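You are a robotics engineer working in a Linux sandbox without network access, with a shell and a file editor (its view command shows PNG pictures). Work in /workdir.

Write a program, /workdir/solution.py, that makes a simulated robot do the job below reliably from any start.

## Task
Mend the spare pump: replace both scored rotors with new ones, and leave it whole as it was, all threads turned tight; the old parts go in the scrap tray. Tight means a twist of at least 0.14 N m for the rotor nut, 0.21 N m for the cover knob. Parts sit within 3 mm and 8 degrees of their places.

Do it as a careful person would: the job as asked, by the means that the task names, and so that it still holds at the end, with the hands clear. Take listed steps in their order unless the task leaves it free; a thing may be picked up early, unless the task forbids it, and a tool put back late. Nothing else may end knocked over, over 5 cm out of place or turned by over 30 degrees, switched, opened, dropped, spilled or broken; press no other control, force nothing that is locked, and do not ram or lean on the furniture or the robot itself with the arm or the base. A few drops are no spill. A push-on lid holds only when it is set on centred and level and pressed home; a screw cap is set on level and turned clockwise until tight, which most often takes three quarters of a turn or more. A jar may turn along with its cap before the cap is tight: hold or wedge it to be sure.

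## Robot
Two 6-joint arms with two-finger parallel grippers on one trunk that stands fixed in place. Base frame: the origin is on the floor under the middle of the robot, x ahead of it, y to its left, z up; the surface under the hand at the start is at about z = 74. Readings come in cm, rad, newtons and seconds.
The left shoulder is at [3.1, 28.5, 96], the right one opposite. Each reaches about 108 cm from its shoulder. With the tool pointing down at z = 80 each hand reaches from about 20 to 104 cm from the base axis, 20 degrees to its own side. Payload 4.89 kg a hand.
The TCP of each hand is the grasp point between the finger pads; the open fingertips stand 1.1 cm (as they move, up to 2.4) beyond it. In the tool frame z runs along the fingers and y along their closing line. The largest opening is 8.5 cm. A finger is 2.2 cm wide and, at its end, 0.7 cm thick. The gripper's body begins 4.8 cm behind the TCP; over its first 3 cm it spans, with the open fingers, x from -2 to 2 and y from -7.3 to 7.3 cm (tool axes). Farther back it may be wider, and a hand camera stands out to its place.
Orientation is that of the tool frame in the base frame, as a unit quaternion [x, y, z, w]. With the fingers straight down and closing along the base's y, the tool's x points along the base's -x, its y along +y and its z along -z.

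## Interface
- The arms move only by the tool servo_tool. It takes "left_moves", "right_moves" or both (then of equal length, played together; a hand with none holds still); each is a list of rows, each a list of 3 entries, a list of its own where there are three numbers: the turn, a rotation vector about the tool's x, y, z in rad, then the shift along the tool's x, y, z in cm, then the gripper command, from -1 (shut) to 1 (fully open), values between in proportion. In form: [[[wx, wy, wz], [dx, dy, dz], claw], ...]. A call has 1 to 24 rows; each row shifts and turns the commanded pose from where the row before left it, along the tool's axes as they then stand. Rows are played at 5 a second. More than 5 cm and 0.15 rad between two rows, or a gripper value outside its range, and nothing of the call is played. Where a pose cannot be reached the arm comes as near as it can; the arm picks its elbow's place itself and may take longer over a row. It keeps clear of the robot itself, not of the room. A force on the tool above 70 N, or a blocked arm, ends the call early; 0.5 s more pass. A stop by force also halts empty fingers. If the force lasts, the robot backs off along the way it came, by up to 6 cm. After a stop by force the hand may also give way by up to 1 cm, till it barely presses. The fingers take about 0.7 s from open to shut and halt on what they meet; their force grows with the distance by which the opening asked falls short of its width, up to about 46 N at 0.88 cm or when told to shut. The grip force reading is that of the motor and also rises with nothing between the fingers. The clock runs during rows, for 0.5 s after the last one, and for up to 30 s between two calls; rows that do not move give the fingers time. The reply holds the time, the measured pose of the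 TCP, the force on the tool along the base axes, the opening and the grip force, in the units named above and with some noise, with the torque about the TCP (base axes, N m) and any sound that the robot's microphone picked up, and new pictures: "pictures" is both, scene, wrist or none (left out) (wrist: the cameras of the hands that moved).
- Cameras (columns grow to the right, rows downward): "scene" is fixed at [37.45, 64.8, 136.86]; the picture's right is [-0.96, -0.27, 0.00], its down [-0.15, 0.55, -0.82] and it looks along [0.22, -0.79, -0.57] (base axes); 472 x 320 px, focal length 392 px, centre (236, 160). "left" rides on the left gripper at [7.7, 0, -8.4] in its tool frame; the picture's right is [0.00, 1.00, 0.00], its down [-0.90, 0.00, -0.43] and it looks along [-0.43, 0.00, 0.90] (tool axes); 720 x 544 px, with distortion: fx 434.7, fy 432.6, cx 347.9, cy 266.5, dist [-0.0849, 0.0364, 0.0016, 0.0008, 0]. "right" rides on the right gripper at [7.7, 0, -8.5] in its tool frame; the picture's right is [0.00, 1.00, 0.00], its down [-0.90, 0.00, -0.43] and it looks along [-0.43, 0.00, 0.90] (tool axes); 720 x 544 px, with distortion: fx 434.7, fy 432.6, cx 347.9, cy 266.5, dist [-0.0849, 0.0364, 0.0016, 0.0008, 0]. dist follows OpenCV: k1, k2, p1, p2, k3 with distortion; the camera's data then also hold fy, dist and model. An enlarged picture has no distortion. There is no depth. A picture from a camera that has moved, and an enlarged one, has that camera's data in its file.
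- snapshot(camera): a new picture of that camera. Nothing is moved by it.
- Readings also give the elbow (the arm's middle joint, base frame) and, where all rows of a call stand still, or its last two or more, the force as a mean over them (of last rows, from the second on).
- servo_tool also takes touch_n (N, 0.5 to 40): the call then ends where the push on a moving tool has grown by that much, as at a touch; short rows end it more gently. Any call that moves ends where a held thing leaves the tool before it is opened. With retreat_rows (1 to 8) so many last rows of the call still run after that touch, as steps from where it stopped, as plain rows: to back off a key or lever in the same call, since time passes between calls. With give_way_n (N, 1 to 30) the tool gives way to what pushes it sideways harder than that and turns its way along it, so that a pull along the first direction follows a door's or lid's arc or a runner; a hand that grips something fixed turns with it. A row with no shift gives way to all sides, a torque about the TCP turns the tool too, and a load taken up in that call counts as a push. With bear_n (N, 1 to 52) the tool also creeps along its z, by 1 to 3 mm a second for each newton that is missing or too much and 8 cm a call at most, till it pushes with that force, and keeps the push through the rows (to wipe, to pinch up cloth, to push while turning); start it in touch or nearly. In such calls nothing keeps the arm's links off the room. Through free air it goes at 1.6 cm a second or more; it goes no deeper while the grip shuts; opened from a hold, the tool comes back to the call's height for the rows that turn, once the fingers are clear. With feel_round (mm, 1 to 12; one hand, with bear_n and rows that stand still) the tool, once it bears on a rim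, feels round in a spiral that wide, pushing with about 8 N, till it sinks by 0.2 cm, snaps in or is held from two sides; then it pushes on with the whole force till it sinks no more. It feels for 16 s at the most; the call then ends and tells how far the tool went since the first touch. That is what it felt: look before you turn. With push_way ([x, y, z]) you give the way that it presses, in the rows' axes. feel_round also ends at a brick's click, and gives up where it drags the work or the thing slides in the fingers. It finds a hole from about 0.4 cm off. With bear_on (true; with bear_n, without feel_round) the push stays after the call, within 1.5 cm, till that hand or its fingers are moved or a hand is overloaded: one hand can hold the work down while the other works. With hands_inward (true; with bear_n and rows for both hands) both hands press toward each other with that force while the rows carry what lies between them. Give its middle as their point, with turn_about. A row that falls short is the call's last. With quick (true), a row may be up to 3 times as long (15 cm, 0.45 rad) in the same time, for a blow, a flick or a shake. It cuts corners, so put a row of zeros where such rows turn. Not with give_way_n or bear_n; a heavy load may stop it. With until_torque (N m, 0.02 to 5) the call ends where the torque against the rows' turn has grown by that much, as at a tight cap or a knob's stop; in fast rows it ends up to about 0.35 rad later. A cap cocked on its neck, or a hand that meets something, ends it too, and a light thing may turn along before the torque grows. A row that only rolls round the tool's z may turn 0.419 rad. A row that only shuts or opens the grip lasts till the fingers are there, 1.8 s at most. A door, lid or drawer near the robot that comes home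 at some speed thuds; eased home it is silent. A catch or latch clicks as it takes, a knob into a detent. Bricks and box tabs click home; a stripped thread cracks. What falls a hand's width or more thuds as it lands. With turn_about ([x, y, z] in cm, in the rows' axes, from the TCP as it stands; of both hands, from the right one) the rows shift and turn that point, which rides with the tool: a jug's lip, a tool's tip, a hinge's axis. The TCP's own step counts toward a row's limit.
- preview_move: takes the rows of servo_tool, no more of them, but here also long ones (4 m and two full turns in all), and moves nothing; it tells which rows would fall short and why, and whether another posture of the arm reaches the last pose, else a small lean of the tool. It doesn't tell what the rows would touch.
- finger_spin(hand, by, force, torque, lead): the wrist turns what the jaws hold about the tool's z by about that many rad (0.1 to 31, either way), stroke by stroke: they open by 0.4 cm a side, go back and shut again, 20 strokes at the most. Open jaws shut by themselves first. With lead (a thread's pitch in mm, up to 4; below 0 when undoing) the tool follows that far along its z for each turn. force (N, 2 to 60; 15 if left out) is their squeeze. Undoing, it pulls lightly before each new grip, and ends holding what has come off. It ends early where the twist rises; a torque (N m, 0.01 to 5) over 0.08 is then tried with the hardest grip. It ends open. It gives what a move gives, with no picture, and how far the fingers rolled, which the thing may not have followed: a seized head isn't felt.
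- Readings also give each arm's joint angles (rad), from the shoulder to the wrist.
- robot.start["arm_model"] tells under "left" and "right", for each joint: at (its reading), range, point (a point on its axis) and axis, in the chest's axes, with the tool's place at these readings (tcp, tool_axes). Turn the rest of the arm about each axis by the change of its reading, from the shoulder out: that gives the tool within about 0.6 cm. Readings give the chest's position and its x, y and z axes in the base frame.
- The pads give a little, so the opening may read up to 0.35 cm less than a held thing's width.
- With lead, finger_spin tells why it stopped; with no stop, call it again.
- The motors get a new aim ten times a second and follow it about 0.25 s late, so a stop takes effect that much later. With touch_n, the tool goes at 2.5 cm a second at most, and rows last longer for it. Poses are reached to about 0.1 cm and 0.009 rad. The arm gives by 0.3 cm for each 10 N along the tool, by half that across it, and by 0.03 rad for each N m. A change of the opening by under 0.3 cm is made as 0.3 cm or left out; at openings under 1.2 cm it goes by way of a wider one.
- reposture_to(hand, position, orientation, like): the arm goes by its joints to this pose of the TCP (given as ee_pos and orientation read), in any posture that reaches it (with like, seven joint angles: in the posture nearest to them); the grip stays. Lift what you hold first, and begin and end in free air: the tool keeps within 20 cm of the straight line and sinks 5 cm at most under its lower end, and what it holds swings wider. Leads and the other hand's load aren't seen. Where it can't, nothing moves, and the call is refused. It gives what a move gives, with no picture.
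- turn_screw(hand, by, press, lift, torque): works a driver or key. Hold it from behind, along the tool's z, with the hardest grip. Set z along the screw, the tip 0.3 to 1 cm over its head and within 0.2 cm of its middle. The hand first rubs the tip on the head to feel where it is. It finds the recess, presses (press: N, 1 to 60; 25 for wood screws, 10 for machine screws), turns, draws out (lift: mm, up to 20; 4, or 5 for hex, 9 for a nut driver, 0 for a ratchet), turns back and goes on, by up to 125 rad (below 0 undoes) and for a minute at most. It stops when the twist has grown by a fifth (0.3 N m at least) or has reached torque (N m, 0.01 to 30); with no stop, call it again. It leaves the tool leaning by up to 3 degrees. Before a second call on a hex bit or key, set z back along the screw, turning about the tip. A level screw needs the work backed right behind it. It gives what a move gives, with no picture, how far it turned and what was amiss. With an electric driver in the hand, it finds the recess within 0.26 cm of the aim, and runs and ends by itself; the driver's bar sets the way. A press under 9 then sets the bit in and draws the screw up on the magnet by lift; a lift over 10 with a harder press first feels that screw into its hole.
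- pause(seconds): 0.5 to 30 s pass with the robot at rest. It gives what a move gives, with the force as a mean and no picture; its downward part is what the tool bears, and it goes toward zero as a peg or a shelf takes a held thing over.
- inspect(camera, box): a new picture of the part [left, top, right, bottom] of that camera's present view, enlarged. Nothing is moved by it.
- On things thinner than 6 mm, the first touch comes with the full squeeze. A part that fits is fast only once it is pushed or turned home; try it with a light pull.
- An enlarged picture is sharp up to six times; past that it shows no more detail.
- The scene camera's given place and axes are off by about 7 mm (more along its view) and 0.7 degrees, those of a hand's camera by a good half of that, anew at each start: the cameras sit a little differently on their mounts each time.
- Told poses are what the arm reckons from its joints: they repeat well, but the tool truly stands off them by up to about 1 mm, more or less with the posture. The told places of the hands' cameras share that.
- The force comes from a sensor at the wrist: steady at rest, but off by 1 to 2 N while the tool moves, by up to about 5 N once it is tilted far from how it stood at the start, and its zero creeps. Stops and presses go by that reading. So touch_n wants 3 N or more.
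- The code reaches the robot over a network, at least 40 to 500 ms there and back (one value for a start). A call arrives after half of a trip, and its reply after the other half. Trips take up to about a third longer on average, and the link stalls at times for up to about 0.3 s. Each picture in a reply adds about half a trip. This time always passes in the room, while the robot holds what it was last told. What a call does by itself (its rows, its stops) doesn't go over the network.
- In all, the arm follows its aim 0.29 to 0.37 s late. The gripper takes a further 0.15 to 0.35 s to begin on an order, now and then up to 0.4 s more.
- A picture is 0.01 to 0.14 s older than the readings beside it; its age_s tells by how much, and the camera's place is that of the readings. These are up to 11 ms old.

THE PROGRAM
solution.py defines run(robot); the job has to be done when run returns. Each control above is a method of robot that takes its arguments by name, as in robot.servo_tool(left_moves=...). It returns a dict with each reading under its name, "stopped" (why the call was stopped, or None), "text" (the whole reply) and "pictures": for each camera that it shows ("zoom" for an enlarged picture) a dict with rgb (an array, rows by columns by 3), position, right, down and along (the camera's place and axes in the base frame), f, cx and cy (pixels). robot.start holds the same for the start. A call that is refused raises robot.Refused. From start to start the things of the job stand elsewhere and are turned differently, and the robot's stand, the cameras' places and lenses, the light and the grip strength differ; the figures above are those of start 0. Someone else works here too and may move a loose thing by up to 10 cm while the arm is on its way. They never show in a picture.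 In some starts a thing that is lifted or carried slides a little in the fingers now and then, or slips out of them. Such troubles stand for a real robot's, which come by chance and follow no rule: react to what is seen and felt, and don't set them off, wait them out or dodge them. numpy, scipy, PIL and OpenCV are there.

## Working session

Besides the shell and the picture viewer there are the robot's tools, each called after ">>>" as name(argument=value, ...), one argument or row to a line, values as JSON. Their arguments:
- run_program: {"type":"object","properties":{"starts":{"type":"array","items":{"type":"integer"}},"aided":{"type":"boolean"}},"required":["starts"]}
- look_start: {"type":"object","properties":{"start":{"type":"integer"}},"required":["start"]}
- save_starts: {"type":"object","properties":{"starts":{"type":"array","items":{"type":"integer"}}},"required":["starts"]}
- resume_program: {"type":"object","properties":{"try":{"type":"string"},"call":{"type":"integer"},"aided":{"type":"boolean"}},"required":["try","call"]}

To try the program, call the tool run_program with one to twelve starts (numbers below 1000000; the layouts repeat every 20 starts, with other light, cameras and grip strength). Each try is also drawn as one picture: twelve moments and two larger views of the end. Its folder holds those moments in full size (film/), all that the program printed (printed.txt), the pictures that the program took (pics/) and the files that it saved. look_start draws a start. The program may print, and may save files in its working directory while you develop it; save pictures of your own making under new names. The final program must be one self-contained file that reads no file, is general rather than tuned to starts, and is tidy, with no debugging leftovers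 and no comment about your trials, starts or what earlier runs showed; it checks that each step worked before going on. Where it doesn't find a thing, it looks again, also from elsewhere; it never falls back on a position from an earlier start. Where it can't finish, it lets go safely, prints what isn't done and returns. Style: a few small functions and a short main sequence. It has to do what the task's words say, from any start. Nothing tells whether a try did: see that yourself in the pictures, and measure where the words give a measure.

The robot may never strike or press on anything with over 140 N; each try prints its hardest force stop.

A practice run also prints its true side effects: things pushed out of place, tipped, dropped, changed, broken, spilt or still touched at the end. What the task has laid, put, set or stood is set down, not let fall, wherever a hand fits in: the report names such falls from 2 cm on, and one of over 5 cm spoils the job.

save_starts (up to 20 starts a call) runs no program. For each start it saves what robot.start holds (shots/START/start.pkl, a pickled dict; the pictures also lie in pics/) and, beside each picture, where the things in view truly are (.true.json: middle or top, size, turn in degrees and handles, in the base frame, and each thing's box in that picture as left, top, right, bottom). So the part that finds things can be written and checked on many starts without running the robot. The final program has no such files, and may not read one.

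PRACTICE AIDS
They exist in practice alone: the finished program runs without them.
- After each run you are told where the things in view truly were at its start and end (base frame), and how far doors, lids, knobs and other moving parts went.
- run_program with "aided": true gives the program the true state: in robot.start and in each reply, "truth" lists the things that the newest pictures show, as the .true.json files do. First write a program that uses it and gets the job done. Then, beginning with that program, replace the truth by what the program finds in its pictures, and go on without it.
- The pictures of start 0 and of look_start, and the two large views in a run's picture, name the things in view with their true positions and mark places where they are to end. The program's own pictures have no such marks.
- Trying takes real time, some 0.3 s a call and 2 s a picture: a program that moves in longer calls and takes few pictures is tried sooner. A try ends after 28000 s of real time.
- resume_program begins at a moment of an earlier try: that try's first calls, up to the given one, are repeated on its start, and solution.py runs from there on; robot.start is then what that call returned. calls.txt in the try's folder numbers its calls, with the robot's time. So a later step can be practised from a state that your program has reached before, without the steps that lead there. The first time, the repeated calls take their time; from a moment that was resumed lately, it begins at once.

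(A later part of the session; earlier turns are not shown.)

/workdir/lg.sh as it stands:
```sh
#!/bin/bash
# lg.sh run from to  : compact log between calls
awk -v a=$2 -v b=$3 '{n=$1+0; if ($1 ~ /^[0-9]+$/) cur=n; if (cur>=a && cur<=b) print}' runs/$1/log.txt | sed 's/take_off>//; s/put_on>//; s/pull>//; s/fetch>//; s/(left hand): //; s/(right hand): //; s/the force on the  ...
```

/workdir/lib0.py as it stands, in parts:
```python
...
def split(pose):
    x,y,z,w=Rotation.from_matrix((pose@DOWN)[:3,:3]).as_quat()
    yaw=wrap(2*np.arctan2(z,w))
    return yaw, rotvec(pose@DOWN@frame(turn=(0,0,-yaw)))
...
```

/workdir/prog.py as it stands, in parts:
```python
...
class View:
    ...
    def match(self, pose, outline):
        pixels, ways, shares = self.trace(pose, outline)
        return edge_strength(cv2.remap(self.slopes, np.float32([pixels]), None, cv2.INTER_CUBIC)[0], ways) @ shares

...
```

>>> run_program(
  starts=[4,6,7,2,5,8,9,11,13,17],
  aided=true,
)

```text
start 4: the program ran to its end; ended at 1288 s after 513 calls; force stops 0; side effects: none; picture: runs/017_start4/film.png
truly, at the start (base frame, cm): new rotor middle [50.0, 28.5, 75.8], turned 119.0 degrees; new rotor middle [48.7, 13.2, 75.8], turned 89.0 degrees; pump cover middle [61.5, 0.5, 83.3], turned -90.0 degrees; cover knob middle [61.5, 7.3, 84.5], turned -90.0 degrees; cover knob middle [61.5, -6.3, 84.5], turned -90.0 degrees; scrap tray top [70.6, -35.3, 74.4], turned -120.0 degrees; scrap tray middle [70.6, -35.3, 75.5], turned -120.0 degrees; pump leaflet middle [83.4, 2.6, 87.3], turned -77.0 degrees
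truly, at the end (base frame, cm): pump cover middle [61.5, 0.5, 83.3], turned -90.0 degrees; cover knob middle [61.5, 7.3, 84.5], turned -161.0 degrees; cover knob middle [61.5, -6.3, 84.5], turned 8.0 degrees; scored rotor middle [74.0, -37.2, 76.2], turned -90.0 degrees; scored rotor middle [67.4, -33.5, 76.2], turned -120.0 degrees; scrap tray top [70.6, -35.4, 74.4], turned -120.0 degrees; scrap tray middle [70.6, -35.4, 75.5], turned -120.0 degrees
[354 863s] Mishap: the rotor nut slipped out of the fingers.
[468 1159s] Mishap: the cover knob slipped out of the fingers.
[513 1288s] END cpu 30 mem 293

start 6: the program ran to its end; ended at 1302 s after 541 calls; force stops 0; side effects: none; picture: runs/017_start6/film.png
truly, at the start (base frame, cm): new rotor middle [68.5, 14.5, 75.8], turned -101.0 degrees; new rotor middle [92.8, 19.3, 75.8], turned -159.0 degrees; pump cover middle [81.5, 0.5, 83.3], turned -90.0 degrees; cover knob middle [81.5, 7.3, 84.5], turned -90.0 degrees; cover knob middle [81.5, -6.3, 84.5], turned -90.0 degrees; scrap tray top [75.9, -21.2, 74.4], turned -109.0 degrees; scrap tray middle [75.9, -21.2, 75.5], turned -109.0 degrees
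truly, at the end (base frame, cm): pump cover middle [81.6, 0.5, 83.3], turned -90.0 degrees; cover knob middle [81.5, 7.3, 84.5], turned -160.0 degrees; cover knob middle [81.5, -6.3, 84.5], turned -162.0 degrees; scored rotor middle [79.7, -22.5, 76.2], turned -90.0 degrees; scored rotor middle [72.5, -20.1, 76.2], turned -105.0 degrees; scrap tray top [75.9, -21.2, 74.4], turned -109.0 degrees; scrap tray middle [75.9, -21.2, 75.5], turned -109.0 degrees
[324 744s] Mishap: the new rotor doesn't go on.
[329 753s] Mishap: the new rotor slipped out of the fingers.
[341 778s] Mishap: the new rotor slipped out of the fingers.
[541 1302s] END cpu 33 mem 293

start 7: the program ran to its end; ended at 1203 s after 498 calls; force stops 0; side effects: none; picture: runs/017_start7/film.png
truly, at the start (base frame, cm): new rotor middle [83.7, 28.3, 75.8], turned 121.0 degrees; new rotor middle [66.3, 13.0, 75.8], turned 52.0 degrees; pump cover middle [81.5, 0.5, 83.3], turned -90.0 degrees; cover knob middle [81.5, 7.3, 84.5], turned -90.0 degrees; cover knob middle [81.5, -6.3, 84.5], turned -90.0 degrees; scrap tray top [69.7, -24.7, 74.4], turned -95.0 degrees; scrap tray middle [69.7, -24.7, 75.5], turned -95.0 degrees
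truly, at the end (base frame, cm): pump cover middle [81.5, 0.4, 83.3], turned -90.0 degrees; cover knob middle [81.5, 7.3, 84.5], turned -160.0 degrees; cover knob middle [81.5, -6.3, 84.5], turned -154.0 degrees; scored rotor middle [65.9, -24.4, 76.2], turned -60.0 degrees; scored rotor middle [73.5, -25.0, 76.2], turned -105.0 degrees; scrap tray top [69.7, -24.7, 74.4], turned -95.0 degrees; scrap tray middle [69.7, -24.7, 75.5], turned -95.0 degrees
[498 1203s] END cpu 32 mem 293

start 2: the program ran to its end; ended at 1293 s after 511 calls; force stops 0; side effects: none; picture: runs/017_start2/film.png
truly, at the start (base frame, cm): new rotor middle [66.2, 26.8, 75.8], turned -39.0 degrees; new rotor middle [78.0, 15.6, 75.8], turned 125.0 degrees; pump cover middle [71.5, 0.5, 83.3], turned -90.0 degrees; cover knob middle [71.5, 7.3, 84.5], turned -90.0 degrees; cover knob middle [71.5, -6.3, 84.5], turned -90.0 degrees; scrap tray top [73.4, -32.2, 74.4], turned -100.0 degrees; scrap tray middle [73.4, -32.2, 75.5], turned -100.0 degrees
truly, at the end (base frame, cm): pump cover middle [71.6, 0.5, 83.3], turned -90.0 degrees; cover knob middle [71.5, 7.3, 84.5], turned -158.0 degrees; cover knob middle [71.5, -6.3, 84.5], turned -157.0 degrees; scored rotor middle [77.3, -32.9, 76.2], turned -75.0 degrees; scored rotor middle [69.9, -31.6, 76.2], turned -105.0 degrees; scrap tray top [73.4, -32.2, 74.4], turned -100.0 degrees; scrap tray middle [73.4, -32.2, 75.5], turned -100.0 degrees
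[205 545s] Mishap: the rotor nut slipped out of the fingers.
[407 1010s] Mishap: the cover slipped out of the fingers.
[511 1293s] END cpu 31 mem 293

start 5: the program ran to its end; ended at 1263 s after 544 calls; force stops 0; side effects: none; picture: runs/017_start5/film.png
truly, at the start (base frame, cm): new rotor middle [85.4, 19.4, 75.8], turned -22.0 degrees; new rotor middle [67.1, 7.6, 75.8], turned 172.0 degrees; pump cover middle [81.5, 0.5, 83.3], turned -90.0 degrees; cover knob middle [81.5, 7.3, 84.5], turned -90.0 degrees; cover knob middle [81.5, -6.3, 84.5], turned -90.0 degrees; scrap tray top [75.4, -32.5, 74.4], turned -106.0 degrees; scrap tray middle [75.4, -32.5, 75.5], turned -106.0 degrees
truly, at the end (base frame, cm): pump cover middle [81.6, 0.4, 83.3], turned -90.0 degrees; cover knob middle [81.5, 7.3, 84.5], turned -166.0 degrees; cover knob middle [81.5, -6.3, 84.5], turned -156.0 degrees; scored rotor middle [79.3, -33.6, 76.2], turned -75.0 degrees; scored rotor middle [72.0, -31.6, 76.2], turned -120.0 degrees; scrap tray top [75.4, -32.5, 74.4], turned -106.0 degrees; scrap tray middle [75.4, -32.5, 75.5], turned -106.0 degrees
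[250 594s] Mishap: the scored rotor slipped out of the fingers.
[311 704s] Mishap: the new rotor slipped out of the fingers.
[322 722s] Mishap: the new rotor slipped out of the fingers.
[330 736s] Mishap: the new rotor isn't between the fingers.
[544 1263s] END cpu 40 mem 289

start 8: the program ran to its end; ended at 1346 s after 519 calls; force stops 0; side effects: none; picture: runs/017_start8/film.png
truly, at the start (base frame, cm): new rotor middle [63.4, 10.1, 75.8], turned -119.0 degrees; new rotor middle [73.8, 11.6, 75.8], turned -108.0 degrees; pump cover middle [71.5, -4.5, 83.3], turned -90.0 degrees; cover knob middle [71.5, 2.3, 84.5], turned -90.0 degrees; cover knob middle [71.5, -11.3, 84.5], turned -90.0 degrees; scrap tray top [58.5, -32.8, 74.4], turned -69.0 degrees; scrap tray middle [58.5, -32.8, 75.5], turned -69.0 degrees
truly, at the end (base frame, cm): pump cover middle [71.6, -4.5, 83.3], turned -90.0 degrees; cover knob middle [71.5, 2.3, 84.5], turned -162.0 degrees; cover knob middle [71.5, -11.3, 84.5], turned -162.0 degrees; scored rotor middle [55.1, -34.2, 76.2], turned -45.0 degrees; scored rotor middle [62.4, -31.8, 76.2], turned -90.0 degrees; scrap tray top [58.5, -32.8, 74.4], turned -69.0 degrees; scrap tray middle [58.5, -32.8, 75.5], turned -69.0 degrees
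[360 913s] Mishap: the rotor nut isn't between the fingers.
[519 1346s] END cpu 41 mem 294

start 9: the program ran to its end; ended at 1138 s after 483 calls; force stops 0; side effects: none; picture: runs/017_start9/film.png
truly, at the start (base frame, cm): new rotor middle [78.3, 16.7, 75.8], turned -149.0 degrees; new rotor middle [84.6, 30.1, 75.8], turned 143.0 degrees; pump cover middle [71.5, 0.5, 83.3], turned -90.0 degrees; cover knob middle [71.5, 7.3, 84.5], turned -90.0 degrees; cover knob middle [71.5, -6.3, 84.5], turned -90.0 degrees; scrap tray top [59.6, -29.6, 74.4], turned -56.0 degrees; scrap tray middle [59.6, -29.6, 75.5], turned -56.0 degrees; pump leaflet middle [95.0, -4.1, 87.3], turned -87.0 degrees
truly, at the end (base frame, cm): pump cover middle [71.5, 0.4, 83.3], turned -90.0 degrees; cover knob middle [71.5, 7.3, 84.5], turned -162.0 degrees; cover knob middle [71.5, -6.3, 84.5], turned -155.0 degrees; scored rotor middle [56.7, -31.9, 76.2], turned -30.0 degrees; scored rotor middle [63.0, -27.6, 76.2], turned -75.0 degrees; scrap tray top [59.6, -29.6, 74.4], turned -56.0 degrees; scrap tray middle [59.6, -29.6, 75.5], turned -56.0 degrees
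[483 1138s] END cpu 34 mem 293

start 11: the program ran to its end; ended at 1385 s after 514 calls; force stops 0; side effects: none; picture: runs/017_start11/film.png
truly, at the start (base frame, cm): new rotor middle [59.5, 17.3, 75.8], turned -58.0 degrees; new rotor middle [85.4, 16.9, 75.8], turned 46.0 degrees; pump cover middle [76.5, -4.5, 83.3], turned -90.0 degrees; cover knob middle [76.5, 2.3, 84.5], turned -90.0 degrees; cover knob middle [76.5, -11.3, 84.5], turned -90.0 degrees; scrap tray top [72.9, -31.2, 74.4], turned -96.0 degrees; scrap tray middle [72.9, -31.2, 75.5], turned -96.0 degrees
truly, at the end (base frame, cm): pump cover middle [76.5, -4.5, 83.3], turned -90.0 degrees; cover knob middle [76.5, 2.3, 84.5], turned -162.0 degrees; cover knob middle [76.5, -11.3, 84.5], turned -156.0 degrees; scored rotor middle [76.9, -31.5, 76.2], turned -75.0 degrees; scored rotor middle [69.3, -30.9, 76.2], turned -105.0 degrees; scrap tray top [72.9, -31.2, 74.4], turned -96.0 degrees; scrap tray middle [72.9, -31.2, 75.5], turned -96.0 degrees
[316 812s] Mishap: the rotor nut isn't between the fingers.
[514 1385s] END cpu 30 mem 293

start 13: the program ran to its end; ended at 1246 s after 552 calls; force stops 0; side effects: none; picture: runs/017_start13/film.png
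truly, at the start (base frame, cm): new rotor middle [78.2, 9.7, 75.8], turned 120.0 degrees; new rotor middle [74.3, 23.8, 75.8], turned 27.0 degrees; pump cover middle [71.5, -4.5, 83.3], turned -90.0 degrees; cover knob middle [71.5, 2.3, 84.5], turned -90.0 degrees; cover knob middle [71.5, -11.3, 84.5], turned -90.0 degrees; scrap tray top [63.9, -27.5, 74.4], turned -65.0 degrees; scrap tray middle [63.9, -27.5, 75.5], turned -65.0 degrees
truly, at the end (base frame, cm): pump cover middle [71.5, -4.5, 83.3], turned -90.0 degrees; cover knob middle [71.5, 2.3, 84.5], turned 43.0 degrees; cover knob middle [71.5, -11.3, 84.5], turned -159.0 degrees; scored rotor middle [60.7, -29.3, 76.2], turned -45.0 degrees; scored rotor middle [67.6, -26.1, 76.2], turned -90.0 degrees; scrap tray top [63.9, -27.5, 74.4], turned -65.0 degrees; scrap tray middle [63.9, -27.5, 75.5], turned -65.0 degrees
[367 807s] Mishap: the rotor nut slipped out of the fingers.
[445 976s] Mishap: the cover knob slipped out of the fingers.
[552 1246s] END cpu 41 mem 293

start 17: the program ran to its end; ended at 1187 s after 493 calls; force stops 0; side effects: none; picture: runs/017_start17/film.png
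truly, at the start (base frame, cm): new rotor middle [74.1, 12.3, 75.8], turned 53.0 degrees; new rotor middle [84.2, 17.5, 75.8], turned -50.0 degrees; pump cover middle [81.5, 0.5, 83.3], turned -90.0 degrees; cover knob middle [81.5, 7.3, 84.5], turned -90.0 degrees; cover knob middle [81.5, -6.3, 84.5], turned -90.0 degrees; scrap tray top [74.7, -26.6, 74.4], turned -75.0 degrees; scrap tray middle [74.7, -26.6, 75.5], turned -75.0 degrees
truly, at the end (base frame, cm): pump cover middle [81.6, 0.5, 83.3], turned -90.0 degrees; cover knob middle [81.5, 7.3, 84.5], turned -158.0 degrees; cover knob middle [81.5, -6.3, 84.5], turned -160.0 degrees; scored rotor middle [71.4, -27.5, 76.2], turned -45.0 degrees; scored rotor middle [78.5, -25.6, 76.2], turned -105.0 degrees; scrap tray top [74.7, -26.6, 74.4], turned -75.0 degrees; scrap tray middle [74.7, -26.6, 75.5], turned -75.0 degrees
[302 694s] Mishap: the rotor nut isn't between the fingers.
[493 1186s] END cpu 31 mem 283
```

```bash
cd /workdir; sort -k4 -n mem.log | tail -2; for r in runs/017_*; do echo $r feel $(grep -c feel_round $r/log.txt) fit3 $(grep -c "fit3" $r/log.txt); done; ./lg.sh 017_start4 348 372 190
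```

```text
23:41:44 Mem: 3984 2497 1288 13 421 1486 21
23:42:14 Mem: 3984 2577 1196 13 434 1407 21
runs/017_start11 feel 0 fit3 0
runs/017_start13 feel 0 fit3 2
runs/017_start17 feel 0 fit3 0
runs/017_start2 feel 0 fit3 0
runs/017_start4 feel 0 fit3 0
runs/017_start5 feel 0 fit3 1
runs/017_start6 feel 1 fit3 0
runs/017_start7 feel 1 fit3 0
runs/017_start8 feel 0 fit3 1
runs/017_start9 feel 0 fit3 0
348 852.7 r grip>lower>go x4 [ 56.61 -15.59 81.57] y14.9 t0.2 e[-0.03 0.02 0.02] F[-0.1 0. 0. ] Tz0.02 g3.77 w-0.01 
349 856.0 r pick>grip>lower x12 [ 56.65 -15.59 76.55] y14.9 t0.2 e[ 0.01 0.02 -0. ] F[0.2 0.2 0.1] Tz0.02 g3.77 w-0.01 {'touch_n': 8} 
350 856.0 snapshot {'camera': 'right'} pick>grip>look
 fit1 rotor nut 0.77 c[0.67 0. ] [ 56.66 -15.6 73.92] y3.6 t0.0 | d[-0.04 0. -0.03] dy0 T0
351 857.7 r pick>grip>go x2 [ 56.64 -15.59 76.55] y16.6 t0.2 e[-0.02 0.01 -0. ] F[ 0.3 -0.2 0.3] Tz0.02 g3.77 w-0.04 
352 859.2 r pick>grip>jaws x1 [ 56.64 -15.59 76.56] y16.4 t0.2 e[-0.01 0.01 0.01] F[ 0.2 -0.3 0.4] Tz0.02 g2.2 w-0.04 
353 860.8 r carry>go x3 [ 56.65 -15.59 77.95] y16.4 t0.2 e[-0. 0.01 -0.05] F[-0.1 0.1 -0.4] Tz-0.01 g2.2 w-0.04 
354 863.4 r carry x9 [ 57.19 -13.88 78. ] y-178.2 t0.3 e[-0.07 -0. -0. ] F[0. 0. 0.] Tz0.01 g0.0 w-2.90 9 the held thing left the tool; the commanded pose is now the measured one 
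## [354 863s] Mishap: the rotor nut slipped out of the fingers.
355 864.9 r draw_back>let_go>jaws x1 [ 57.19 -13.87 77.98] y-178.2 t0.1 e[ 0. 0.01 -0.02] F[ 0.2 -0.1 0. ] Tz0.01 g1.48 w-2.90 
356 867.4 r draw_back>let_go>go x8 [ 57.15 -13.91 93.43] y-178.2 t0.1 e[-0.04 -0.03 0.01] F[ 0.3 -0.1 -0.2] Tz0.0 g1.48 w-2.90 
357 871.7 r look>fly>go x12 [ 57.15 -13.92 93.42] y-0.0 t0.1 e[-0.01 -0.03 0. ] F[ 0.4 -0.2 -0.2] Tz0.0 g8.53 w0.27 
358 871.7 snapshot {'camera': 'right'} find>look
 fit1 rotor nut 0.81 c[0.58 0. ] [ 56.54 -15.79 73.92] y-5.1 t0.0 | d[-0.06 -0.09 -0.03] dy0 T0
 fit1 rotor nut 0.81 c[0.58 0. ] [ 56.53 -15.79 73.92] y3.6 t0.0 | d[-0.07 -0.09 -0.03] dy0 T0
 fit1 rotor nut 0.60 c[0.68 0. ] [60.52 1.38 84.23] y0.4 t0.0 | d[-0.98 -1.32 1.28] dy0 T0
 fit1 rotor nut 0.60 c[0. 0.04] [64.07 3.4 80.3 ] y-44.6 t90.0 | d[ 3.04 0.24 -3.3 ] dy0 T0
 fit1 rotor nut 0.52 c[0.71 0.37] [63.97 5.98 79.3 ] y145.6 t90.0 | d[ 1.93 3.64 -4.3 ] dy0 T0
 found rotor nut [ 56.54 -15.79 73.92] y-5.1 t0.0 | d[-0.06 -0.09 -0.03] dy0 T0
359 874.9 r grip>fly>go x4 [ 56.58 -15.79 93.44] y14.9 t0.1 e[0.04 0. 0.02] F[0.2 0.1 0.2] Tz0.01 g3.77 w-0.02 
360 876.6 r grip>lower>go x4 [ 56.55 -15.78 81.59] y14.9 t0.0 e[0.02 0.01 0.04] F[0.7 0.2 0.4] Tz0.01 g3.77 w-0.02 
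361 880.0 r pick>grip>lower x12 [ 56.51 -15.8 76.5 ] y14.9 t0.0 e[-0.02 -0.01 -0.05] F[ 0.4 -0.2 0.2] Tz0.02 g3.77 w-0.02 {'touch_n': 8} 
362 880.0 snapshot {'camera': 'right'} pick>grip>look
 fit1 rotor nut 0.76 c[0.66 0. ] [ 56.56 -15.79 73.92] y-3.8 t0.0 | d[-0.04 -0.09 -0.03] dy0 T0
363 881.8 r pick>grip>go x2 [ 56.59 -15.74 76.51] y16.4 t0.0 e[ 0.03 0.05 -0.04] F[ 0.4 -0.3 0.3] Tz0.02 g3.77 w-0.04 
364 883.4 r pick>grip>jaws x1 [ 56.59 -15.74 76.52] y16.4 t0.2 e[ 0.02 0.04 -0.02] F[0.6 0.1 0.3] Tz0.02 g2.2 w-0.04 
365 884.9 r carry>go x3 [ 56.55 -15.77 77.99] y16.4 t0.1 e[-0.02 0.01 -0.01] F[ 0.2 0.1 -0.1] Tz0.0 g2.2 w-0.04 
366 887.8 r carry x9 [ 57.15 -14.04 78.01] y-178.4 t0.0 e[-0.03 -0.01 0.01] F[-0.1 -0.1 0.1] Tz0.01 g2.2 w-2.90 
367 889.5 r carry>go x4 [ 57.15 -14.06 80.99] y-178.5 t0.1 e[-0.03 -0.03 -0.01] F[ 0.2 0. -0.4] Tz0.01 g2.2 w-2.90 
368 890.6 r carry x1 [ 57.79 -12.32 80.97] y-177.0 t0.0 e[ 0. -0.03 -0.03] F[ 0.3 -0.1 -0.2] Tz0.02 g2.2 w-2.90 
369 892.1 r carry>go x3 [ 57.74 -12.32 82.94] y-177.0 t0.1 e[-0.05 -0.03 -0.06] F[ 0.1 -0.2 -0.6] Tz0.0 g2.2 w-2.90 
370 893.1 r carry x1 [ 58.35 -10.49 83.02] y-175.6 t0.0 e[-0.04 0.05 0.02] F[ 0. -0.3 -0.1] Tz0.01 g2.2 w-2.90 
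371 895.2 r carry>go x6 [ 58.38 -10.53 87.96] y-175.6 t0.0 e[-0.01 0.01 -0.04] F[-0.1 0.3 -0.4] Tz0.0 g2.2 w-2.90 
372 897.1 r carry x5 [61.5 -1.77 88.02] y-169.1 t0.1 e[0.06 0.04 0.02] F[ 0. 0.1 -0.7] Tz0.02 g2.2 w-2.90 
```

```bash
cd /workdir && ./lg.sh 017_start4 460 515 190
```

```text
460 1142.8 snapshot {'camera': 'right'} find>look
 fit1 cover knob 0.66 c[0.75 0. ] [ 49.43 -13.56 73.92] y-1.8 t0.0 | d[ 0.03 -0.06 -0.03] dy0 T0
 fit1 cover knob 0.35 c[0.05 0.53] [62.64 5.47 85.56] y-134.8 t77.9 | d[-0.41 -3.39 1.53] dy0 T0
 fit1 cover knob 0.34 c[0.24 0.1 ] [72.11 12.8 74.7 ] y130.1 t77.9 | d[ 9.19 7.18 -9.33] dy0 T0
 found cover knob [ 49.43 -13.56 73.92] y-1.8 t0.0 | d[ 0.03 -0.06 -0.03] dy0 T0
461 1145.8 r grip>fly>go x4 [ 49.49 -13.53 93.5 ] y15.2 t0.3 e[0.06 0.03 0.08] F[ 0.5 -0.1 0. ] Tz0.01 g4.44 w0.05 
462 1147.5 r grip>lower>go x4 [ 49.47 -13.55 84.4 ] y15.1 t0.3 e[0.04 0.02 0.05] F[ 0.1 -0.5 -0.1] Tz0.01 g4.4 w0.05 
463 1150.8 r pick>grip>lower x12 [ 49.46 -13.57 79.33] y15.1 t0.3 e[ 0.02 -0.01 -0.02] F[ 0.3 -0.2 0.4] Tz0.02 g4.4 w0.05 {'touch_n': 8} 
464 1150.8 snapshot {'camera': 'right'} pick>grip>look
 fit1 cover knob 0.72 c[0.6 0. ] [ 49.4 -13.59 73.92] y-4.0 t0.0 | d[-0. -0.09 -0.03] dy0 T0
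465 1152.5 r pick>grip>go x2 [ 49.41 -13.61 79.34] y13.0 t0.3 e[ 0.02 -0.02 -0.01] F[ 0.3 -0.1 0.1] Tz0.02 g4.44 w0.09 
466 1154.0 r pick>grip>jaws x1 [ 49.41 -13.61 79.33] y13.0 t0.3 e[ 0.02 -0.02 -0.02] F[ 0.5 -0.3 0.1] Tz0.02 g2.88 w0.09 
467 1155.5 r carry>go x3 [ 49.39 -13.6 81.01] y13.0 t0.3 e[-0. -0.01 0.01] F[ 0.3 -0.4 -0.6] Tz0.0 g2.88 w0.09 
468 1158.7 r carry x12 [ 54.2 -10.7 81.02] y-174.2 t0.3 e[-0.37 -0.21 0.02] F[ 0.3 -0.4 0.1] Tz0.0 g0.0 w-2.90 12 the held thing left the tool; the commanded pose is now the measured one 
## [468 1159s] Mishap: the cover knob slipped out of the fingers.
469 1160.2 r draw_back>let_go>jaws x1 [ 54.21 -10.68 81.01] y-174.2 t0.2 e[ 0.01 0.02 -0.01] F[ 0. -0.2 -0.3] Tz0.0 g1.48 w-2.90 
470 1162.5 r draw_back>let_go>go x7 [ 54.15 -10.75 93.41] y-174.2 t0.2 e[-0.05 -0.05 -0.01] F[ 0.2 0. -0.3] Tz0.0 g1.48 w-2.90 
471 1166.8 r look>fly>go x12 [ 54.23 -10.67 93.39] y-0.0 t0.0 e[ 0.03 0.04 -0.03] F[ 0.2 0. -0.4] Tz0.01 g8.53 w0.34 
472 1166.8 snapshot {'camera': 'right'} find>look
 fit1 cover knob 0.50 c[0.01 0.12] [ 80.86 -15.16 77.7 ] y-95.8 t77.9 | d[31.23 -3.75 1.97] dy0 T0
 fit1 cover knob 0.70 c[0.78 0. ] [ 49.39 -13.59 73.92] y-2.9 t0.0 | d[-0.01 0.01 -0.03] dy0 T0
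 fit1 cover knob 0.41 c[0.46 0. ] [84.3 -2.94 77.7 ] y-139.0 t77.9 | d[ 21.14 -11.69 -6.33] dy0 T0
 fit1 cover knob 0.34 c[0.2 0.1] [71.32 12.54 74.7 ] y155.8 t77.9 | d[ 7.81 6.14 -9.33] dy0 T0
 found cover knob [ 49.39 -13.59 73.92] y-2.9 t0.0 | d[-0.01 0.01 -0.03] dy0 T0
473 1169.9 r grip>fly>go x4 [ 49.43 -13.59 93.47] y15.1 t0.1 e[ 0.04 -0. 0.05] F[ 0.2 -0.2 -0.5] Tz0.02 g4.4 w0.05 
474 1171.6 r grip>lower>go x4 [ 49.38 -13.56 84.38] y15.1 t0.2 e[-0.01 0.03 0.02] F[-0.1 -0.1 0.5] Tz0.02 g4.4 w0.06 
475 1174.9 r pick>grip>lower x12 [ 49.42 -13.56 79.37] y15.1 t0.2 e[0.03 0.02 0.02] F[-0.1 -0.2 -0.2] Tz0.01 g4.4 w0.06 {'touch_n': 8} 
476 1174.9 snapshot {'camera': 'right'} pick>grip>look
 fit1 cover knob 0.73 c[0.6 0. ] [ 49.41 -13.6 73.92] y0.7 t0.0 | d[ 0.01 -0. -0.03] dy0 T0
477 1176.6 r pick>grip>go x2 [ 49.42 -13.56 79.38] y18.5 t0.2 e[0.01 0.04 0.03] F[ 0. -0.3 0.4] Tz0.02 g4.4 w-0.00 
478 1179.0 r pick>grip>jaws x1 [ 49.42 -13.56 79.38] y18.5 t0.2 e[0.01 0.03 0.02] F[0. 0.1 0.4] Tz0.02 g2.88 w-0.00 
479 1180.5 r carry>go x3 [ 49.39 -13.58 80.97] y18.6 t0.2 e[-0.02 0.01 -0.03] F[ 0.3 0.2 -0.5] Tz0.01 g2.88 w-0.01 
480 1183.8 r carry x12 [ 54.58 -10.47 80.98] y-174.4 t0.2 e[ 0. 0.02 -0.02] F[-0.1 -0.1 -0.5] Tz0.01 g2.88 w-2.90 
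481 1185.1 r carry>go x2 [ 54.6 -10.49 81.98] y-174.4 t0.2 e[ 0.02 -0. -0.02] F[ 0.6 -0.1 -0.9] Tz-0.01 g2.88 w-2.90 
482 1186.2 r carry x1 [56.3 -9.43 82.01] y-173.9 t0.2 e[-0.01 0.03 0.01] F[-0.1 -0.5 -0.3] Tz0.01 g2.88 w-2.90 
483 1188.6 r carry>go x7 [56.31 -9.45 89. ] y-173.9 t0.2 e[ 0. 0.01 -0. ] F[ 0.4 -0.5 -0.8] Tz0.01 g2.88 w-2.90 
484 1189.7 r carry x1 [58.02 -8.43 89.02] y-173.3 t0.2 e[-0.01 -0.01 0.02] F[-0.4 -0.1 -0.4] Tz0.02 g2.88 w-2.90 
485 1191.2 r carry>go x3 [58. -8.45 91.04] y-173.3 t0.2 e[-0.03 -0.03 0.04] F[ 0.4 -0.2 -0.6] Tz0.01 g2.88 w-2.90 
486 1192.5 r carry x2 [61.46 -6.36 91.07] y-172.9 t0.1 e[-0.01 -0.01 0.07] F[-0.2 -0.2 -0.4] Tz0.01 g2.88 w-2.90 
487 1193.8 r carry>go x2 [61.44 -6.37 91.06] y-172.9 t0.1 e[-0.03 -0.02 0.06] F[-0.2 -0.3 -0.4] Tz0.01 g2.88 w-2.90 
488 1197.1 r lower x14 [61.48 -6.35 88.43] y-172.9 t0.1 e[ 0.01 -0. 0.6 ] F[-0.3 -0.1 0.7] Tz0.02 g2.88 w-2.90 {'touch_n': 4} 13 TOUCH
489 1202.0 r screw_on>stroke x16 [61.47 -6.36 88.33] y-144.9 t0.1 e[ 0. -0.01 0.02] F[-0.5 0.1 0.2] Tz0.04 g2.88 w2.89 {'until_torque': 0.1} 
490 1203.3 r screw_on>comes_off x2 [61.47 -6.36 88.33] y-144.8 t0.1 e[ 0. -0.01 -0.26] F[ 0.4 0.2 -8. ] Tz0.03 g2.88 w2.89 
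491 1209.5 r screw_on>wind_back>go x19 [61.46 -6.37 88.31] y-172.5 t0.3 e[-0.02 -0.01 0.02] F[ 0.2 -0.4 0.3] Tz0.01 g3.96 w-2.90 
492 1215.2 r screw_on>stroke x16 [61.44 -6.37 88.2 ] y-145.0 t0.3 e[-0.03 -0.01 0.02] F[-0.1 0. 0.1] Tz0.04 g2.88 w2.90 {'until_torque': 0.1} 
493 1220.3 r screw_on>wind_back>go x19 [61.48 -6.37 88.13] y-172.7 t0.2 e[ 0. -0.02 -0.04] F[-0.3 -0.5 0.1] Tz0.01 g3.96 w-2.90 
494 1226.3 r screw_on>stroke x16 [61.5 -6.35 88.05] y-145.2 t0.1 e[0.02 0.01 0.01] F[0. 0. 0.4] Tz0.04 g2.88 w2.90 {'until_torque': 0.1} 
495 1231.5 r screw_on>wind_back>go x19 [61.52 -6.35 88.07] y-172.7 t0.0 e[0.04 0.01 0.01] F[ 0. -0.1 0.1] Tz0.01 g3.88 w-2.90 
496 1236.8 r screw_on>stroke x16 [61.51 -6.33 87.97] y-145.2 t0.0 e[0.02 0.03 0.03] F[ 0.2 -0.7 0.3] Tz0.04 g2.88 w2.90 {'until_torque': 0.1} 
497 1242.1 r screw_on>wind_back>go x19 [61.52 -6.33 87.99] y-172.8 t0.2 e[0.04 0.03 0.05] F[ 0.2 -0.4 0.4] Tz0.0 g3.88 w-2.90 
498 1248.2 r screw_on>stroke x16 [61.53 -6.33 87.88] y-145.2 t0.0 e[0.04 0.02 0.05] F[ 0.4 -0.3 3.3] Tz0.03 g2.88 w2.90 {'until_torque': 0.1} 
499 1253.1 r screw_on>wind_back>go x19 [61.51 -6.35 87.87] y-172.7 t0.3 e[0.03 0. 0.04] F[-0.3 -0.2 0.3] Tz0.0 g3.88 w-2.90 
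500 1258.8 r screw_on>stroke x16 [61.5 -6.36 87.74] y-145.4 t0.1 e[ 0.02 -0.01 0.02] F[ 0.1 -0.5 3. ] Tz0.03 g2.88 w2.90 {'until_torque': 0.1} 
501 1263.9 r screw_on>wind_back>go x19 [61.49 -6.36 87.74] y-172.7 t0.3 e[ 0.01 -0.01 0.03] F[ 0.3 -0.2 0.3] Tz0.02 g3.88 w-2.90 
502 1268.4 r screw_on>stroke x16 [61.49 -6.34 87.66] y11.6 t0.2 e[0. 0.01 0.07] F[ 0.9 -0.1 -0.3] Tz0.0 g2.88 w0.17 {'until_torque': 0.1} 11 the torque grew by the amount asked; the commande
503 1271.1 r tighten>wind_back>go x7 [61.49 -6.34 87.66] y73.6 t0.2 e[0.01 0.02 0.01] F[ 0. -0.1 0.2] Tz0.02 g3.88 w-0.92 
504 1272.6 r screw_on>tighten>jaws x1 [61.5 -6.34 87.67] y73.5 t0.1 e[0.01 0. 0.01] F[0.4 0.1 0.1] Tz-0.01 g2.88 w-0.92 
505 1274.1 r screw_on>tighten x3 [61.5 -6.34 87.67] y70.3 t0.1 e[0.01 0. 0.01] F[-0.9 0.3 1.3] Tz0.07 g2.88 w-0.86 
506 1275.6 r screw_on>tighten x3 [61.5 -6.34 87.67] y67.0 t0.1 e[0.01 0. 0.01] F[ 0.2 -0.3 0. ] Tz0.05 g2.88 w-0.80 
507 1277.1 r screw_on>tighten x3 [61.5 -6.34 87.66] y63.5 t0.2 e[0.01 0. 0. ] F[-1.4 -0.1 0.8] Tz0.15 g2.88 w-0.74 
508 1278.6 r screw_on>tighten x3 [61.5 -6.34 87.66] y60.2 t0.1 e[0.01 0. 0. ] F[-0.2 -0.4 0.1] Tz0.15 g2.88 w-0.68 
509 1280.0 r screw_on>tighten x3 [61.5 -6.34 87.66] y56.9 t0.2 e[0.01 0. 0. ] F[ 0.4 -0.3 0.8] Tz0.31 g2.88 w-0.63 
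510 1281.5 r screw_on>tighten x3 [61.5 -6.34 87.66] y53.9 t0.3 e[0.01 0. 0. ] F[-0.2 0. 1. ] Tz0.36 g2.88 w-0.57 
511 1282.9 r let_go>jaws x1 [61.5 -6.34 87.66] y53.2 t0.3 e[0.01 0. 0. ] F[-0.1 0.1 0.3] Tz0.01 g4.35 w-0.56 
512 1284.6 r let_go>go x4 [61.5 -6.38 93.42] y53.2 t0.3 e[ 0.01 -0.04 0. ] F[-0.2 -0.1 0.1] Tz0.01 g4.35 w-0.56 
===== hands_clear after call 512
513 1287.5 r use>fly>go x10 [ 51.96 -35.93 104.16] y-0.0 t0.4 e[-0.04 0.07 0.16] F[0.4 0.1 0.2] Tz0.02 g4.35 w-0.16 
## [513 1288s] END
```

```bash
cd /workdir && awk '{print $1,$4,$NF}' mem.log | awk 'NR%12==1' | tr '\n' ';'; ls -l --time-style=full-iso runs/017_*/log.txt | awk '{print $7,$9}'; ./lg.sh 017_start6 308 362 175
```

```text
23:40:14 310 1;23:46:14 2242 21;23:52:15 2241 21;23:58:15 2266 21;00:04:15 2270 21;00:10:15 349 2;00:16:15 298 1;00:22:15 285 1;00:28:16 279 1;00:34:16 279 1;00:40:16 278 1;00:46:16 279 1;00:52:16 276 1;00:58:16 275 1;01:04:17 275 1;01:10:17 275 1;01:16:17 277 1;00:10:10.762235533 runs/017_start11/log.txt
00:06:19.846227093 runs/017_start13/log.txt
00:05:36.086518364 runs/017_start17/log.txt
00:07:32.366714673 runs/017_start2/log.txt
00:07:29.226229629 runs/017_start4/log.txt
00:07:59.954230752 runs/017_start5/log.txt
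00:08:57.670232862 runs/017_start6/log.txt
00:05:39.178225607 runs/017_start7/log.txt
00:09:27.050233936 runs/017_start8/log.txt
00:04:55.314224004 runs/017_start9/log.txt
308 715.8 l grip>lower>go x4 [69.12 11.16 84.04] y-14.9 t0.1 e[-0.03 -0.02 -0.01] F[0.1 1.3 0.4] Tz0.02 g4.04 w0.00 
309 718.9 l pick>grip>lower x11 [69.12 11.14 79.02] y-14.9 t0.1 e[-0.03 -0.05 -0.03] F[0.2 0.8 0.1] Tz0.0 g4.04 w0.00 {'touch_n': 8} 
310 718.9 snapshot {'camera': 'left'} pick>grip>look
 fit1 new rotor 0.56 c[0.54 0.08] [69.1 11.14 74.08] y22.2 t0.0 | d[-0. -0.06 0.08] dy1 T0
311 720.4 l pick>grip>go x2 [69.12 11.13 79.04] y-13.6 t0.1 e[ 0.02 -0.01 -0.01] F[0. 0.9 0.1] Tz0.0 g4.04 w0.03 
312 721.8 l pick>grip>jaws x1 [69.12 11.13 79.04] y-13.6 t0.1 e[ 0.01 -0.01 -0.01] F[-0.7 1.3 0.6] Tz0.0 g2.48 w0.03 
313 723.2 l carry>go x3 [69.09 11.15 81.02] y-13.6 t0.1 e[-0.02 0.01 0.02] F[ 0.3 0.8 -3.8] Tz-0.01 g2.48 w0.03 
314 724.4 l carry x2 [72.18 7.85 80.97] y-19.0 t0.4 e[-0.04 -0.06 -0.03] F[-0.1 1.4 -3.3] Tz0.0 g2.48 w-0.04 
315 726.8 l carry>go x8 [72.2 7.88 89.02] y-19.0 t0.4 e[-0.02 -0.03 0.02] F[-0.1 1.1 -3.3] Tz-0.02 g2.48 w-0.04 
316 728.0 l carry x2 [75.3 4.63 88.97] y-24.5 t0.2 e[-0.04 -0.05 -0.03] F[-0.6 1.2 -3.6] Tz0.0 g2.48 w-0.10 
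317 729.1 l carry>go x2 [75.29 4.71 89.95] y-24.4 t0.2 e[-0.05 0.03 -0.05] F[-0.1 1.2 -3.9] Tz0.0 g2.48 w-0.10 
318 730.1 l carry x1 [76.87 3.06 89.94] y-27.2 t0.3 e[-0.03 -0. -0.06] F[-0.1 1.2 -3.4] Tz-0.01 g2.48 w-0.14 
319 731.3 l carry>go x2 [76.88 3.07 91.03] y-27.2 t0.3 e[-0.02 0.01 0.03] F[-0.1 1. -3.9] Tz-0.01 g2.48 w-0.14 
320 732.7 l carry x3 [81.61 -1.83 90.92] y-35.5 t0.3 e[ 0.04 -0.05 -0.08] F[-0.3 1.2 -3.4] Tz0.0 g2.48 w-0.25 
321 733.9 l carry>go x2 [81.61 -1.82 90.96] y-35.5 t0.3 e[ 0.04 -0.04 -0.04] F[-0.3 1.1 -3.1] Tz0.0 g2.48 w-0.25 
322 735.1 l lower>go x2 [81.57 -1.79 89.31] y-35.5 t0.3 e[-0. -0.01 -0.03] F[-0.2 1.1 -2.8] Tz0.01 g2.48 w-0.25 
323 738.9 l lower x19 [81.55 -1.79 84.84] y-35.5 t0.3 e[-0.02 -0.01 1.1 ] F[-0.3 0.8 -1.8] Tz0.02 g2.48 w-0.25 {'touch_n': 4} 16 TOUCH
324 743.8 l put_on x5 [81.5 -1.75 84.83] y-36.1 t0.5 e[-0.07 0.03 -0.01] F[ 1.4 0.8 -2.3] Tz0.0 g2.48 w-0.26 {'bear_n': 10, 'feel_round': 4} 5 it sank and bears again, or is h
## [324 744s] Mishap: the new rotor doesn't go on.
325 746.0 l set_down>carry>go x7 [81.51 -1.77 90.98] y-36.1 t0.5 e[ 0.01 -0.02 -0.02] F[-0.3 0.8 -3.6] Tz0.0 g2.48 w-0.26 
326 747.4 l park>set_down>carry x3 [76.33 2.25 90.99] y-29.7 t0.3 e[-0.08 0.08 -0.01] F[ 0.1 0.5 -3.3] Tz0.0 g2.48 w-0.17 
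327 748.8 l set_down>carry>go x3 [76.31 2.21 89.03] y-29.7 t0.3 e[-0.1 0.04 0.03] F[-0.1 1.2 -3. ] Tz0.0 g2.48 w-0.17 
328 750.1 l park>set_down>carry x3 [71.28 6.13 88.9 ] y-23.0 t0.4 e[-0.05 0.04 -0.1 ] F[ 0.3 0.7 -3.6] Tz0.01 g2.48 w-0.08 
329 752.7 l set_down>carry>go x8 [71.39 6.08 80.98] y-23.0 t0.4 e[ 0.07 -0.01 -0.02] F[0.1 1.3 0.4] Tz0.01 g0.0 w-0.08 8 the held thing left the tool; the commanded pose is no
## [329 753s] Mishap: the new rotor slipped out of the fingers.
330 754.1 l draw_back>let_go>jaws x1 [71.38 6.08 80.98] y-23.0 t0.4 e[-0.01 0. 0. ] F[-0.2 0.8 0.4] Tz0.02 g1.48 w-0.08 
331 756.3 l draw_back>let_go>go x7 [71.34 6.09 93.54] y-23.0 t0.4 e[-0.05 0.01 -0.04] F[ 0.4 1.2 -0.7] Tz-0.01 g1.48 w-0.08 
332 759.3 l use>fly>go x11 [ 51.99 36.02 104.04] y0.0 t0.2 e[-0.01 0.02 0.04] F[ 0.1 0.8 -0.4] Tz-0.01 g1.48 w-0.17 
333 763.4 r look>fly>go x16 [71.46 6.07 93.35] y-0.2 t0.4 e[ 0.08 -0.02 -0.04] F[-1.4 -0.7 1.3] Tz-0.02 g8.52 w0.47 
334 763.4 snapshot {'camera': 'right'} find>look
 fit1 new rotor 0.43 c[0.08 0.18] [81.29 -6.25 79.74] y-126.0 t90.0 | d[ -1.27 -10.4 -1.36] dy-37 T0
 fit1 new rotor 0.50 c[0.3 0.42] [80.69 -5.81 80.74] y54.1 t90.0 | d[ 0.25 -7.05 -0.36] dy-37 T0
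 fit1 new rotor 0.65 c[0.77 0. ] [71.85 5.95 73.89] y4.7 t0.0 | d[ 0.05 0.05 -0.11] dy1 T0
 fit1 new rotor 0.48 c[0.18 0.27] [64.14 17.12 76.13] y-165.3 t90.0 | d[-9.4 10.77 0.33] dy11 T0
 found new rotor [71.85 5.95 73.89] y4.7 t0.0 | d[ 0.05 0.05 -0.11] dy1 T0
335 767.2 r grip>fly>go x6 [71.91 5.88 93.43] y30.0 t0.0 e[ 0.06 -0.07 0.04] F[-0.4 0. 1.4] Tz-0.01 g4.0 w-0.06 
336 768.8 r grip>lower>go x4 [71.87 5.89 83.81] y30.0 t0.0 e[ 0.02 -0.06 -0.04] F[ 0. -0.2 1. ] Tz-0.01 g4.0 w-0.06 
337 771.8 r pick>grip>lower x11 [71.89 5.89 78.88] y30.0 t0.0 e[ 0.04 -0.06 0.02] F[-0.5 -0.4 1. ] Tz-0.01 g4.0 w-0.06 {'touch_n': 8} 
338 771.8 snapshot {'camera': 'right'} pick>grip>look
 fit1 new rotor 0.55 c[0.34 0.02] [71.88 5.9 73.89] y4.2 t0.0 | d[ 0.08 -0. -0.11] dy0 T0
339 773.4 r pick>grip>go x2 [71.9 5.89 78.9 ] y29.5 t0.0 e[ 0.02 -0. 0.04] F[-0.8 -0.3 1.1] Tz0.0 g4.0 w-0.05 
340 774.8 r pick>grip>jaws x1 [71.97 5.88 78.9 ] y29.5 t0.0 e[ 0.09 -0.02 0.03] F[-0.7 0.3 0.8] Tz0.01 g2.48 w-0.05 
341 777.5 r carry>go x9 [71.93 5.85 88.02] y29.5 t0.0 e[ 0.05 -0.04 0.02] F[-0.6 -0.4 1.1] Tz0.0 g0.0 w-0.05 9 the held thing left the tool; the commanded pose is now the meas
## [341 778s] Mishap: the new rotor slipped out of the fingers.
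342 778.8 r draw_back>let_go>jaws x1 [71.92 5.85 88. ] y29.5 t0.0 e[-0.01 0. -0.02] F[-0.7 -0.2 1.1] Tz-0.01 g1.48 w-0.05 
343 780.4 r draw_back>let_go>go x4 [71.91 5.85 93.41] y29.5 t0.0 e[-0.02 0. 0.02] F[-0.3 -0.3 0.4] Tz-0.03 g1.48 w-0.05 
344 783.4 r look>fly>go x6 [71.85 5.87 93.41] y-0.1 t0.0 e[-0.02 0.05 0.02] F[-0.2 -0.7 1.1] Tz-0.03 g8.47 w0.47 
345 783.4 snapshot {'camera': 'right'} find>look
 fit1 new rotor 0.46 c[0.02 0.08] [82.68 -7.01 79.74] y-125.6 t90.0 | d[ 0.13 -11.18 -1.36] dy-37 T0
 fit1 new rotor 0.51 c[0.3 0.41] [81.12 -5.89 80.74] y54.8 t90.0 | d[ 0.66 -7.12 -0.36] dy-36 T0
 fit1 new rotor 0.63 c[0.79 0.02] [71.66 5.73 73.89] y9.1 t0.0 | d[-0.04 -0.07 -0.11] dy0 T0
 fit1 new rotor 0.45 c[0.14 0.19] [64.28 16.74 76.13] y-165.7 t90.0 | d[-9.16 10.49 0.33] dy5 T0
 found new rotor [71.66 5.73 73.89] y9.1 t0.0 | d[-0.04 -0.07 -0.11] dy0 T0
346 786.4 r grip>fly>go x3 [71.73 5.69 93.39] y-0.1 t0.0 e[ 0.07 -0.04 0. ] F[-0.6 -0.1 0.4] Tz-0.02 g4.04 w0.46 
347 788.0 r grip>lower>go x4 [71.64 5.68 83.83] y-0.1 t0.0 e[-0.01 -0.05 -0.03] F[-0.6 -0.2 1.3] Tz0.0 g4.04 w0.46 
348 791.0 r pick>grip>lower x11 [71.67 5.7 78.81] y-0.1 t0.0 e[ 0.01 -0.03 -0.04] F[-0.1 -0.3 0.9] Tz-0.01 g4.04 w0.46 {'touch_n': 8} 
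349 791.0 snapshot {'camera': 'right'} pick>grip>look
 fit1 new rotor 0.54 c[0.42 0.02] [71.74 5.72 73.89] y9.5 t0.0 | d[ 0.04 -0.08 -0.11] dy0 T0
350 792.6 r pick>grip>go x2 [71.75 5.67 78.79] y0.3 t0.0 e[ 0.01 -0.05 -0.06] F[-0.7 -0.4 0.7] Tz-0.02 g4.04 w0.45 
351 794.2 r pick>grip>jaws x1 [71.75 5.66 78.8 ] y0.3 t0.0 e[ 0.01 -0.05 -0.04] F[-0.9 -0.5 1. ] Tz-0.03 g2.48 w0.45 
352 796.8 r carry>go x9 [71.72 5.7 87.97] y0.3 t0.0 e[-0.02 -0.01 -0.03] F[-0.3 -0.2 -2.4] Tz-0.01 g2.48 w0.45 
353 798.2 r carry x3 [76.65 1.94 87.95] y-4.4 t0.0 e[ 0.02 -0.01 -0.05] F[-0.2 0.2 -2.3] Tz-0.01 g2.48 w0.47 
354 799.7 r carry>go x4 [76.61 1.96 90.99] y-4.4 t0.0 e[-0.02 0. -0.01] F[-0.5 -0.5 -3.1] Tz0.0 g2.48 w0.47 
355 801.1 r carry x3 [81.55 -1.77 91.01] y-9.2 t0.2 e[0.03 0.02 0.01] F[-0.6 -0.1 -2.4] Tz-0.02 g2.48 w0.49 
356 802.4 r carry>go x2 [81.55 -1.77 91. ] y-9.1 t0.2 e[ 0.03 0.02 -0. ] F[-0.8 -0.3 -2.5] Tz-0.02 g2.48 w0.49 
357 803.6 r lower>go x2 [81.56 -1.76 89.08] y-9.1 t0.1 e[ 0.04 0.04 -0.02] F[-0.9 -0.8 -1.7] Tz0.0 g2.48 w0.49 
358 808.1 r lower x19 [81.55 -1.81 84.11] y-9.1 t0.1 e[ 0.03 -0.01 0.61] F[-0.6 -0.6 -1. ] Tz-0.01 g2.48 w0.49 {'touch_n': 4} 19 TOUCH
359 809.6 r let_go>jaws x1 [81.56 -1.83 84.19] y-9.1 t0.0 e[ 0.04 -0.03 0.08] F[-0.8 -2.6 3.1] Tz0.0 g4.0 w0.49 
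360 811.6 r let_go>go x6 [81.53 -1.77 93.39] y-9.1 t0.0 e[0. 0.03 0. ] F[-0.3 -0.1 0.8] Tz-0.02 g4.04 w0.49 
===== put_on 5 rotor nut after call 360
361 815.6 r use>fly>go x16 [ 51.94 -36.04 103.91] y0.1 t0.2 e[-0.06 -0.04 -0.09] F[-0.7 -0.1 0.9] Tz-0.02 g4.04 w-0.17 
362 819.7 l look>fly>go x8 [72.8 22.5 93.66] y-0.1 t0.2 e[-0.07 0.05 0.08] F[-0.3 0.8 -0.1] Tz0.01 g8.52 w0.09 
```

```bash
cd /workdir && cat > touches.py <<'E'
import re,sys
for run in sys.argv[1:]:
    out=[];tag=''
    for l in open(f'{run}/log.txt'):
        if l.startswith('====='): tag=l.split()[1][:1]+l.split()[2]
        m=re.match(r' *(\d+) +\S+ \w (\S+) x\d+ .* e\[([^\]]*)\]',l)
        if m and "'touch_n': 4" in l:
            e=float(m.group(3).split()[2])-(0.6 if 'put_on>lower' in l else 1.5)
            out.append(f"{tag}:{e:.2f}"+('' if 'changed by' in l else '!'))
    print(run[5:],' '.join(out))
E
python touches.py runs/017_*; grep -h -A1 feel_round runs/017_*/log.txt | cut -c1-400
```

```text
017_start11 t8:0.05 t9:0.00 t7:-0.01 t5:-0.19 t6:-0.13 s3:0.01 s4:0.01 p1:-0.02 p2:0.02 p5:0.08 p6:0.04 p7:0.00 p8:0.02 p9:0.01
017_start13 t8:-0.01 t9:0.00 t7:-0.01 t5:-0.19 t6:-0.16 s3:0.00 s4:-0.01 p1:0.01 p2:-0.01 p5:0.08 p6:0.05 p7:-0.01 p8:0.05 p8:0.01 p9:0.03
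017_start17 t8:0.07 t9:0.05 t7:-0.02 t5:-0.20 t6:-0.06 s3:0.00 s4:0.01 p1:0.00 p2:-0.01 p5:0.07 p6:0.05 p7:0.03 p8:0.03 p9:-0.02
017_start2 t8:0.06 t9:0.01 t7:0.00 t5:-0.13 t6:-0.29 s3:0.01 s4:0.03 p1:0.02 p2:0.01 p5:0.05 p6:0.00 p7:0.00 p8:0.03 p9:-0.01
017_start4 t8:0.07 t9:0.04 t7:0.01 t5:0.08 t6:-0.13 s3:0.00 s4:-0.03 p1:0.20 p2:-0.02 p5:0.04 p6:0.05 p7:-0.01 p8:-0.02 p9:0.00
017_start5 t8:0.03 t9:0.06 t7:0.01 t5:-0.14 t6:-0.15 s3:-0.01 s4:0.02 p1:0.02 p2:0.01 p5:0.03 p6:0.03 p7:0.00 p8:0.06 p9:-0.01
017_start6 t8:-0.20 t9:-0.03 t7:0.02 t5:-0.23 t6:-0.18 s3:-0.03 s4:0.00 p1:-0.01 p2:-0.02 p2:0.50 p2:0.01 p5:0.06 p6:0.05 p7:0.02 p8:0.03 p9:0.01
017_start7 t8:0.05 t9:0.05 t7:0.00 t5:-0.14 t6:-0.18 s3:-0.01 s4:0.00 p1:-0.01 p2:2.11 p5:0.07 p6:0.05 p7:-0.02 p8:-0.02 p9:0.03
017_start8 t8:-0.04 t9:-0.04 t7:0.02 t5:-0.15 t6:-0.13 s3:-0.02 s4:-0.01 p1:0.00 p2:-0.01 p5:0.04 p6:0.06 p7:0.01 p8:0.00 p9:0.04
017_start9 t8:0.06 t9:0.04 t7:-0.01 t5:-0.15 t6:-0.17 s3:0.01 s4:-0.01 p1:-0.02 p2:0.02 p5:0.06 p6:0.09 p7:-0.02 p8:-0.01 p9:0.03
324  743.8 l put_on x5 [81.5  -1.75 84.83] y-36.1 t0.5 e[-0.07  0.03 -0.01] F[ 1.4  0.8 -2.3] Tz0.0 g2.48 w-0.26 {'bear_n': 10, 'feel_round': 4} 5 (left hand): it sank and bears again, or is held from two sides; the commanded pose is now th ['the left tool went since the first touch: [-0.06, 0.05, -0.01]']
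## [324 744s] Mishap: the new rotor doesn't go on.
--
308  705.1 l put_on x5 [81.55 -1.72 84.07] y-31.6 t0.6 e[ 0.1   0.05 -2.14] F[ 0.1  0.2 -2. ] Tz-0.02 g2.48 w-0.18 {'bear_n': 10, 'feel_round': 4} 5 (left hand): it sank and bears again, or is held from two sides; the commanded pose is now th ['the left tool went since the first touch: [0.03, 0.06, -0.03]']
309  706.5 l put_on>let_go>jaws x1 [81.55 -1.72 84.08] y-31.6 t0.6 e[0.   0.   0.01] F[0.2 0.8 0.1] Tz-0.01 g4.0 w-0.18   
```

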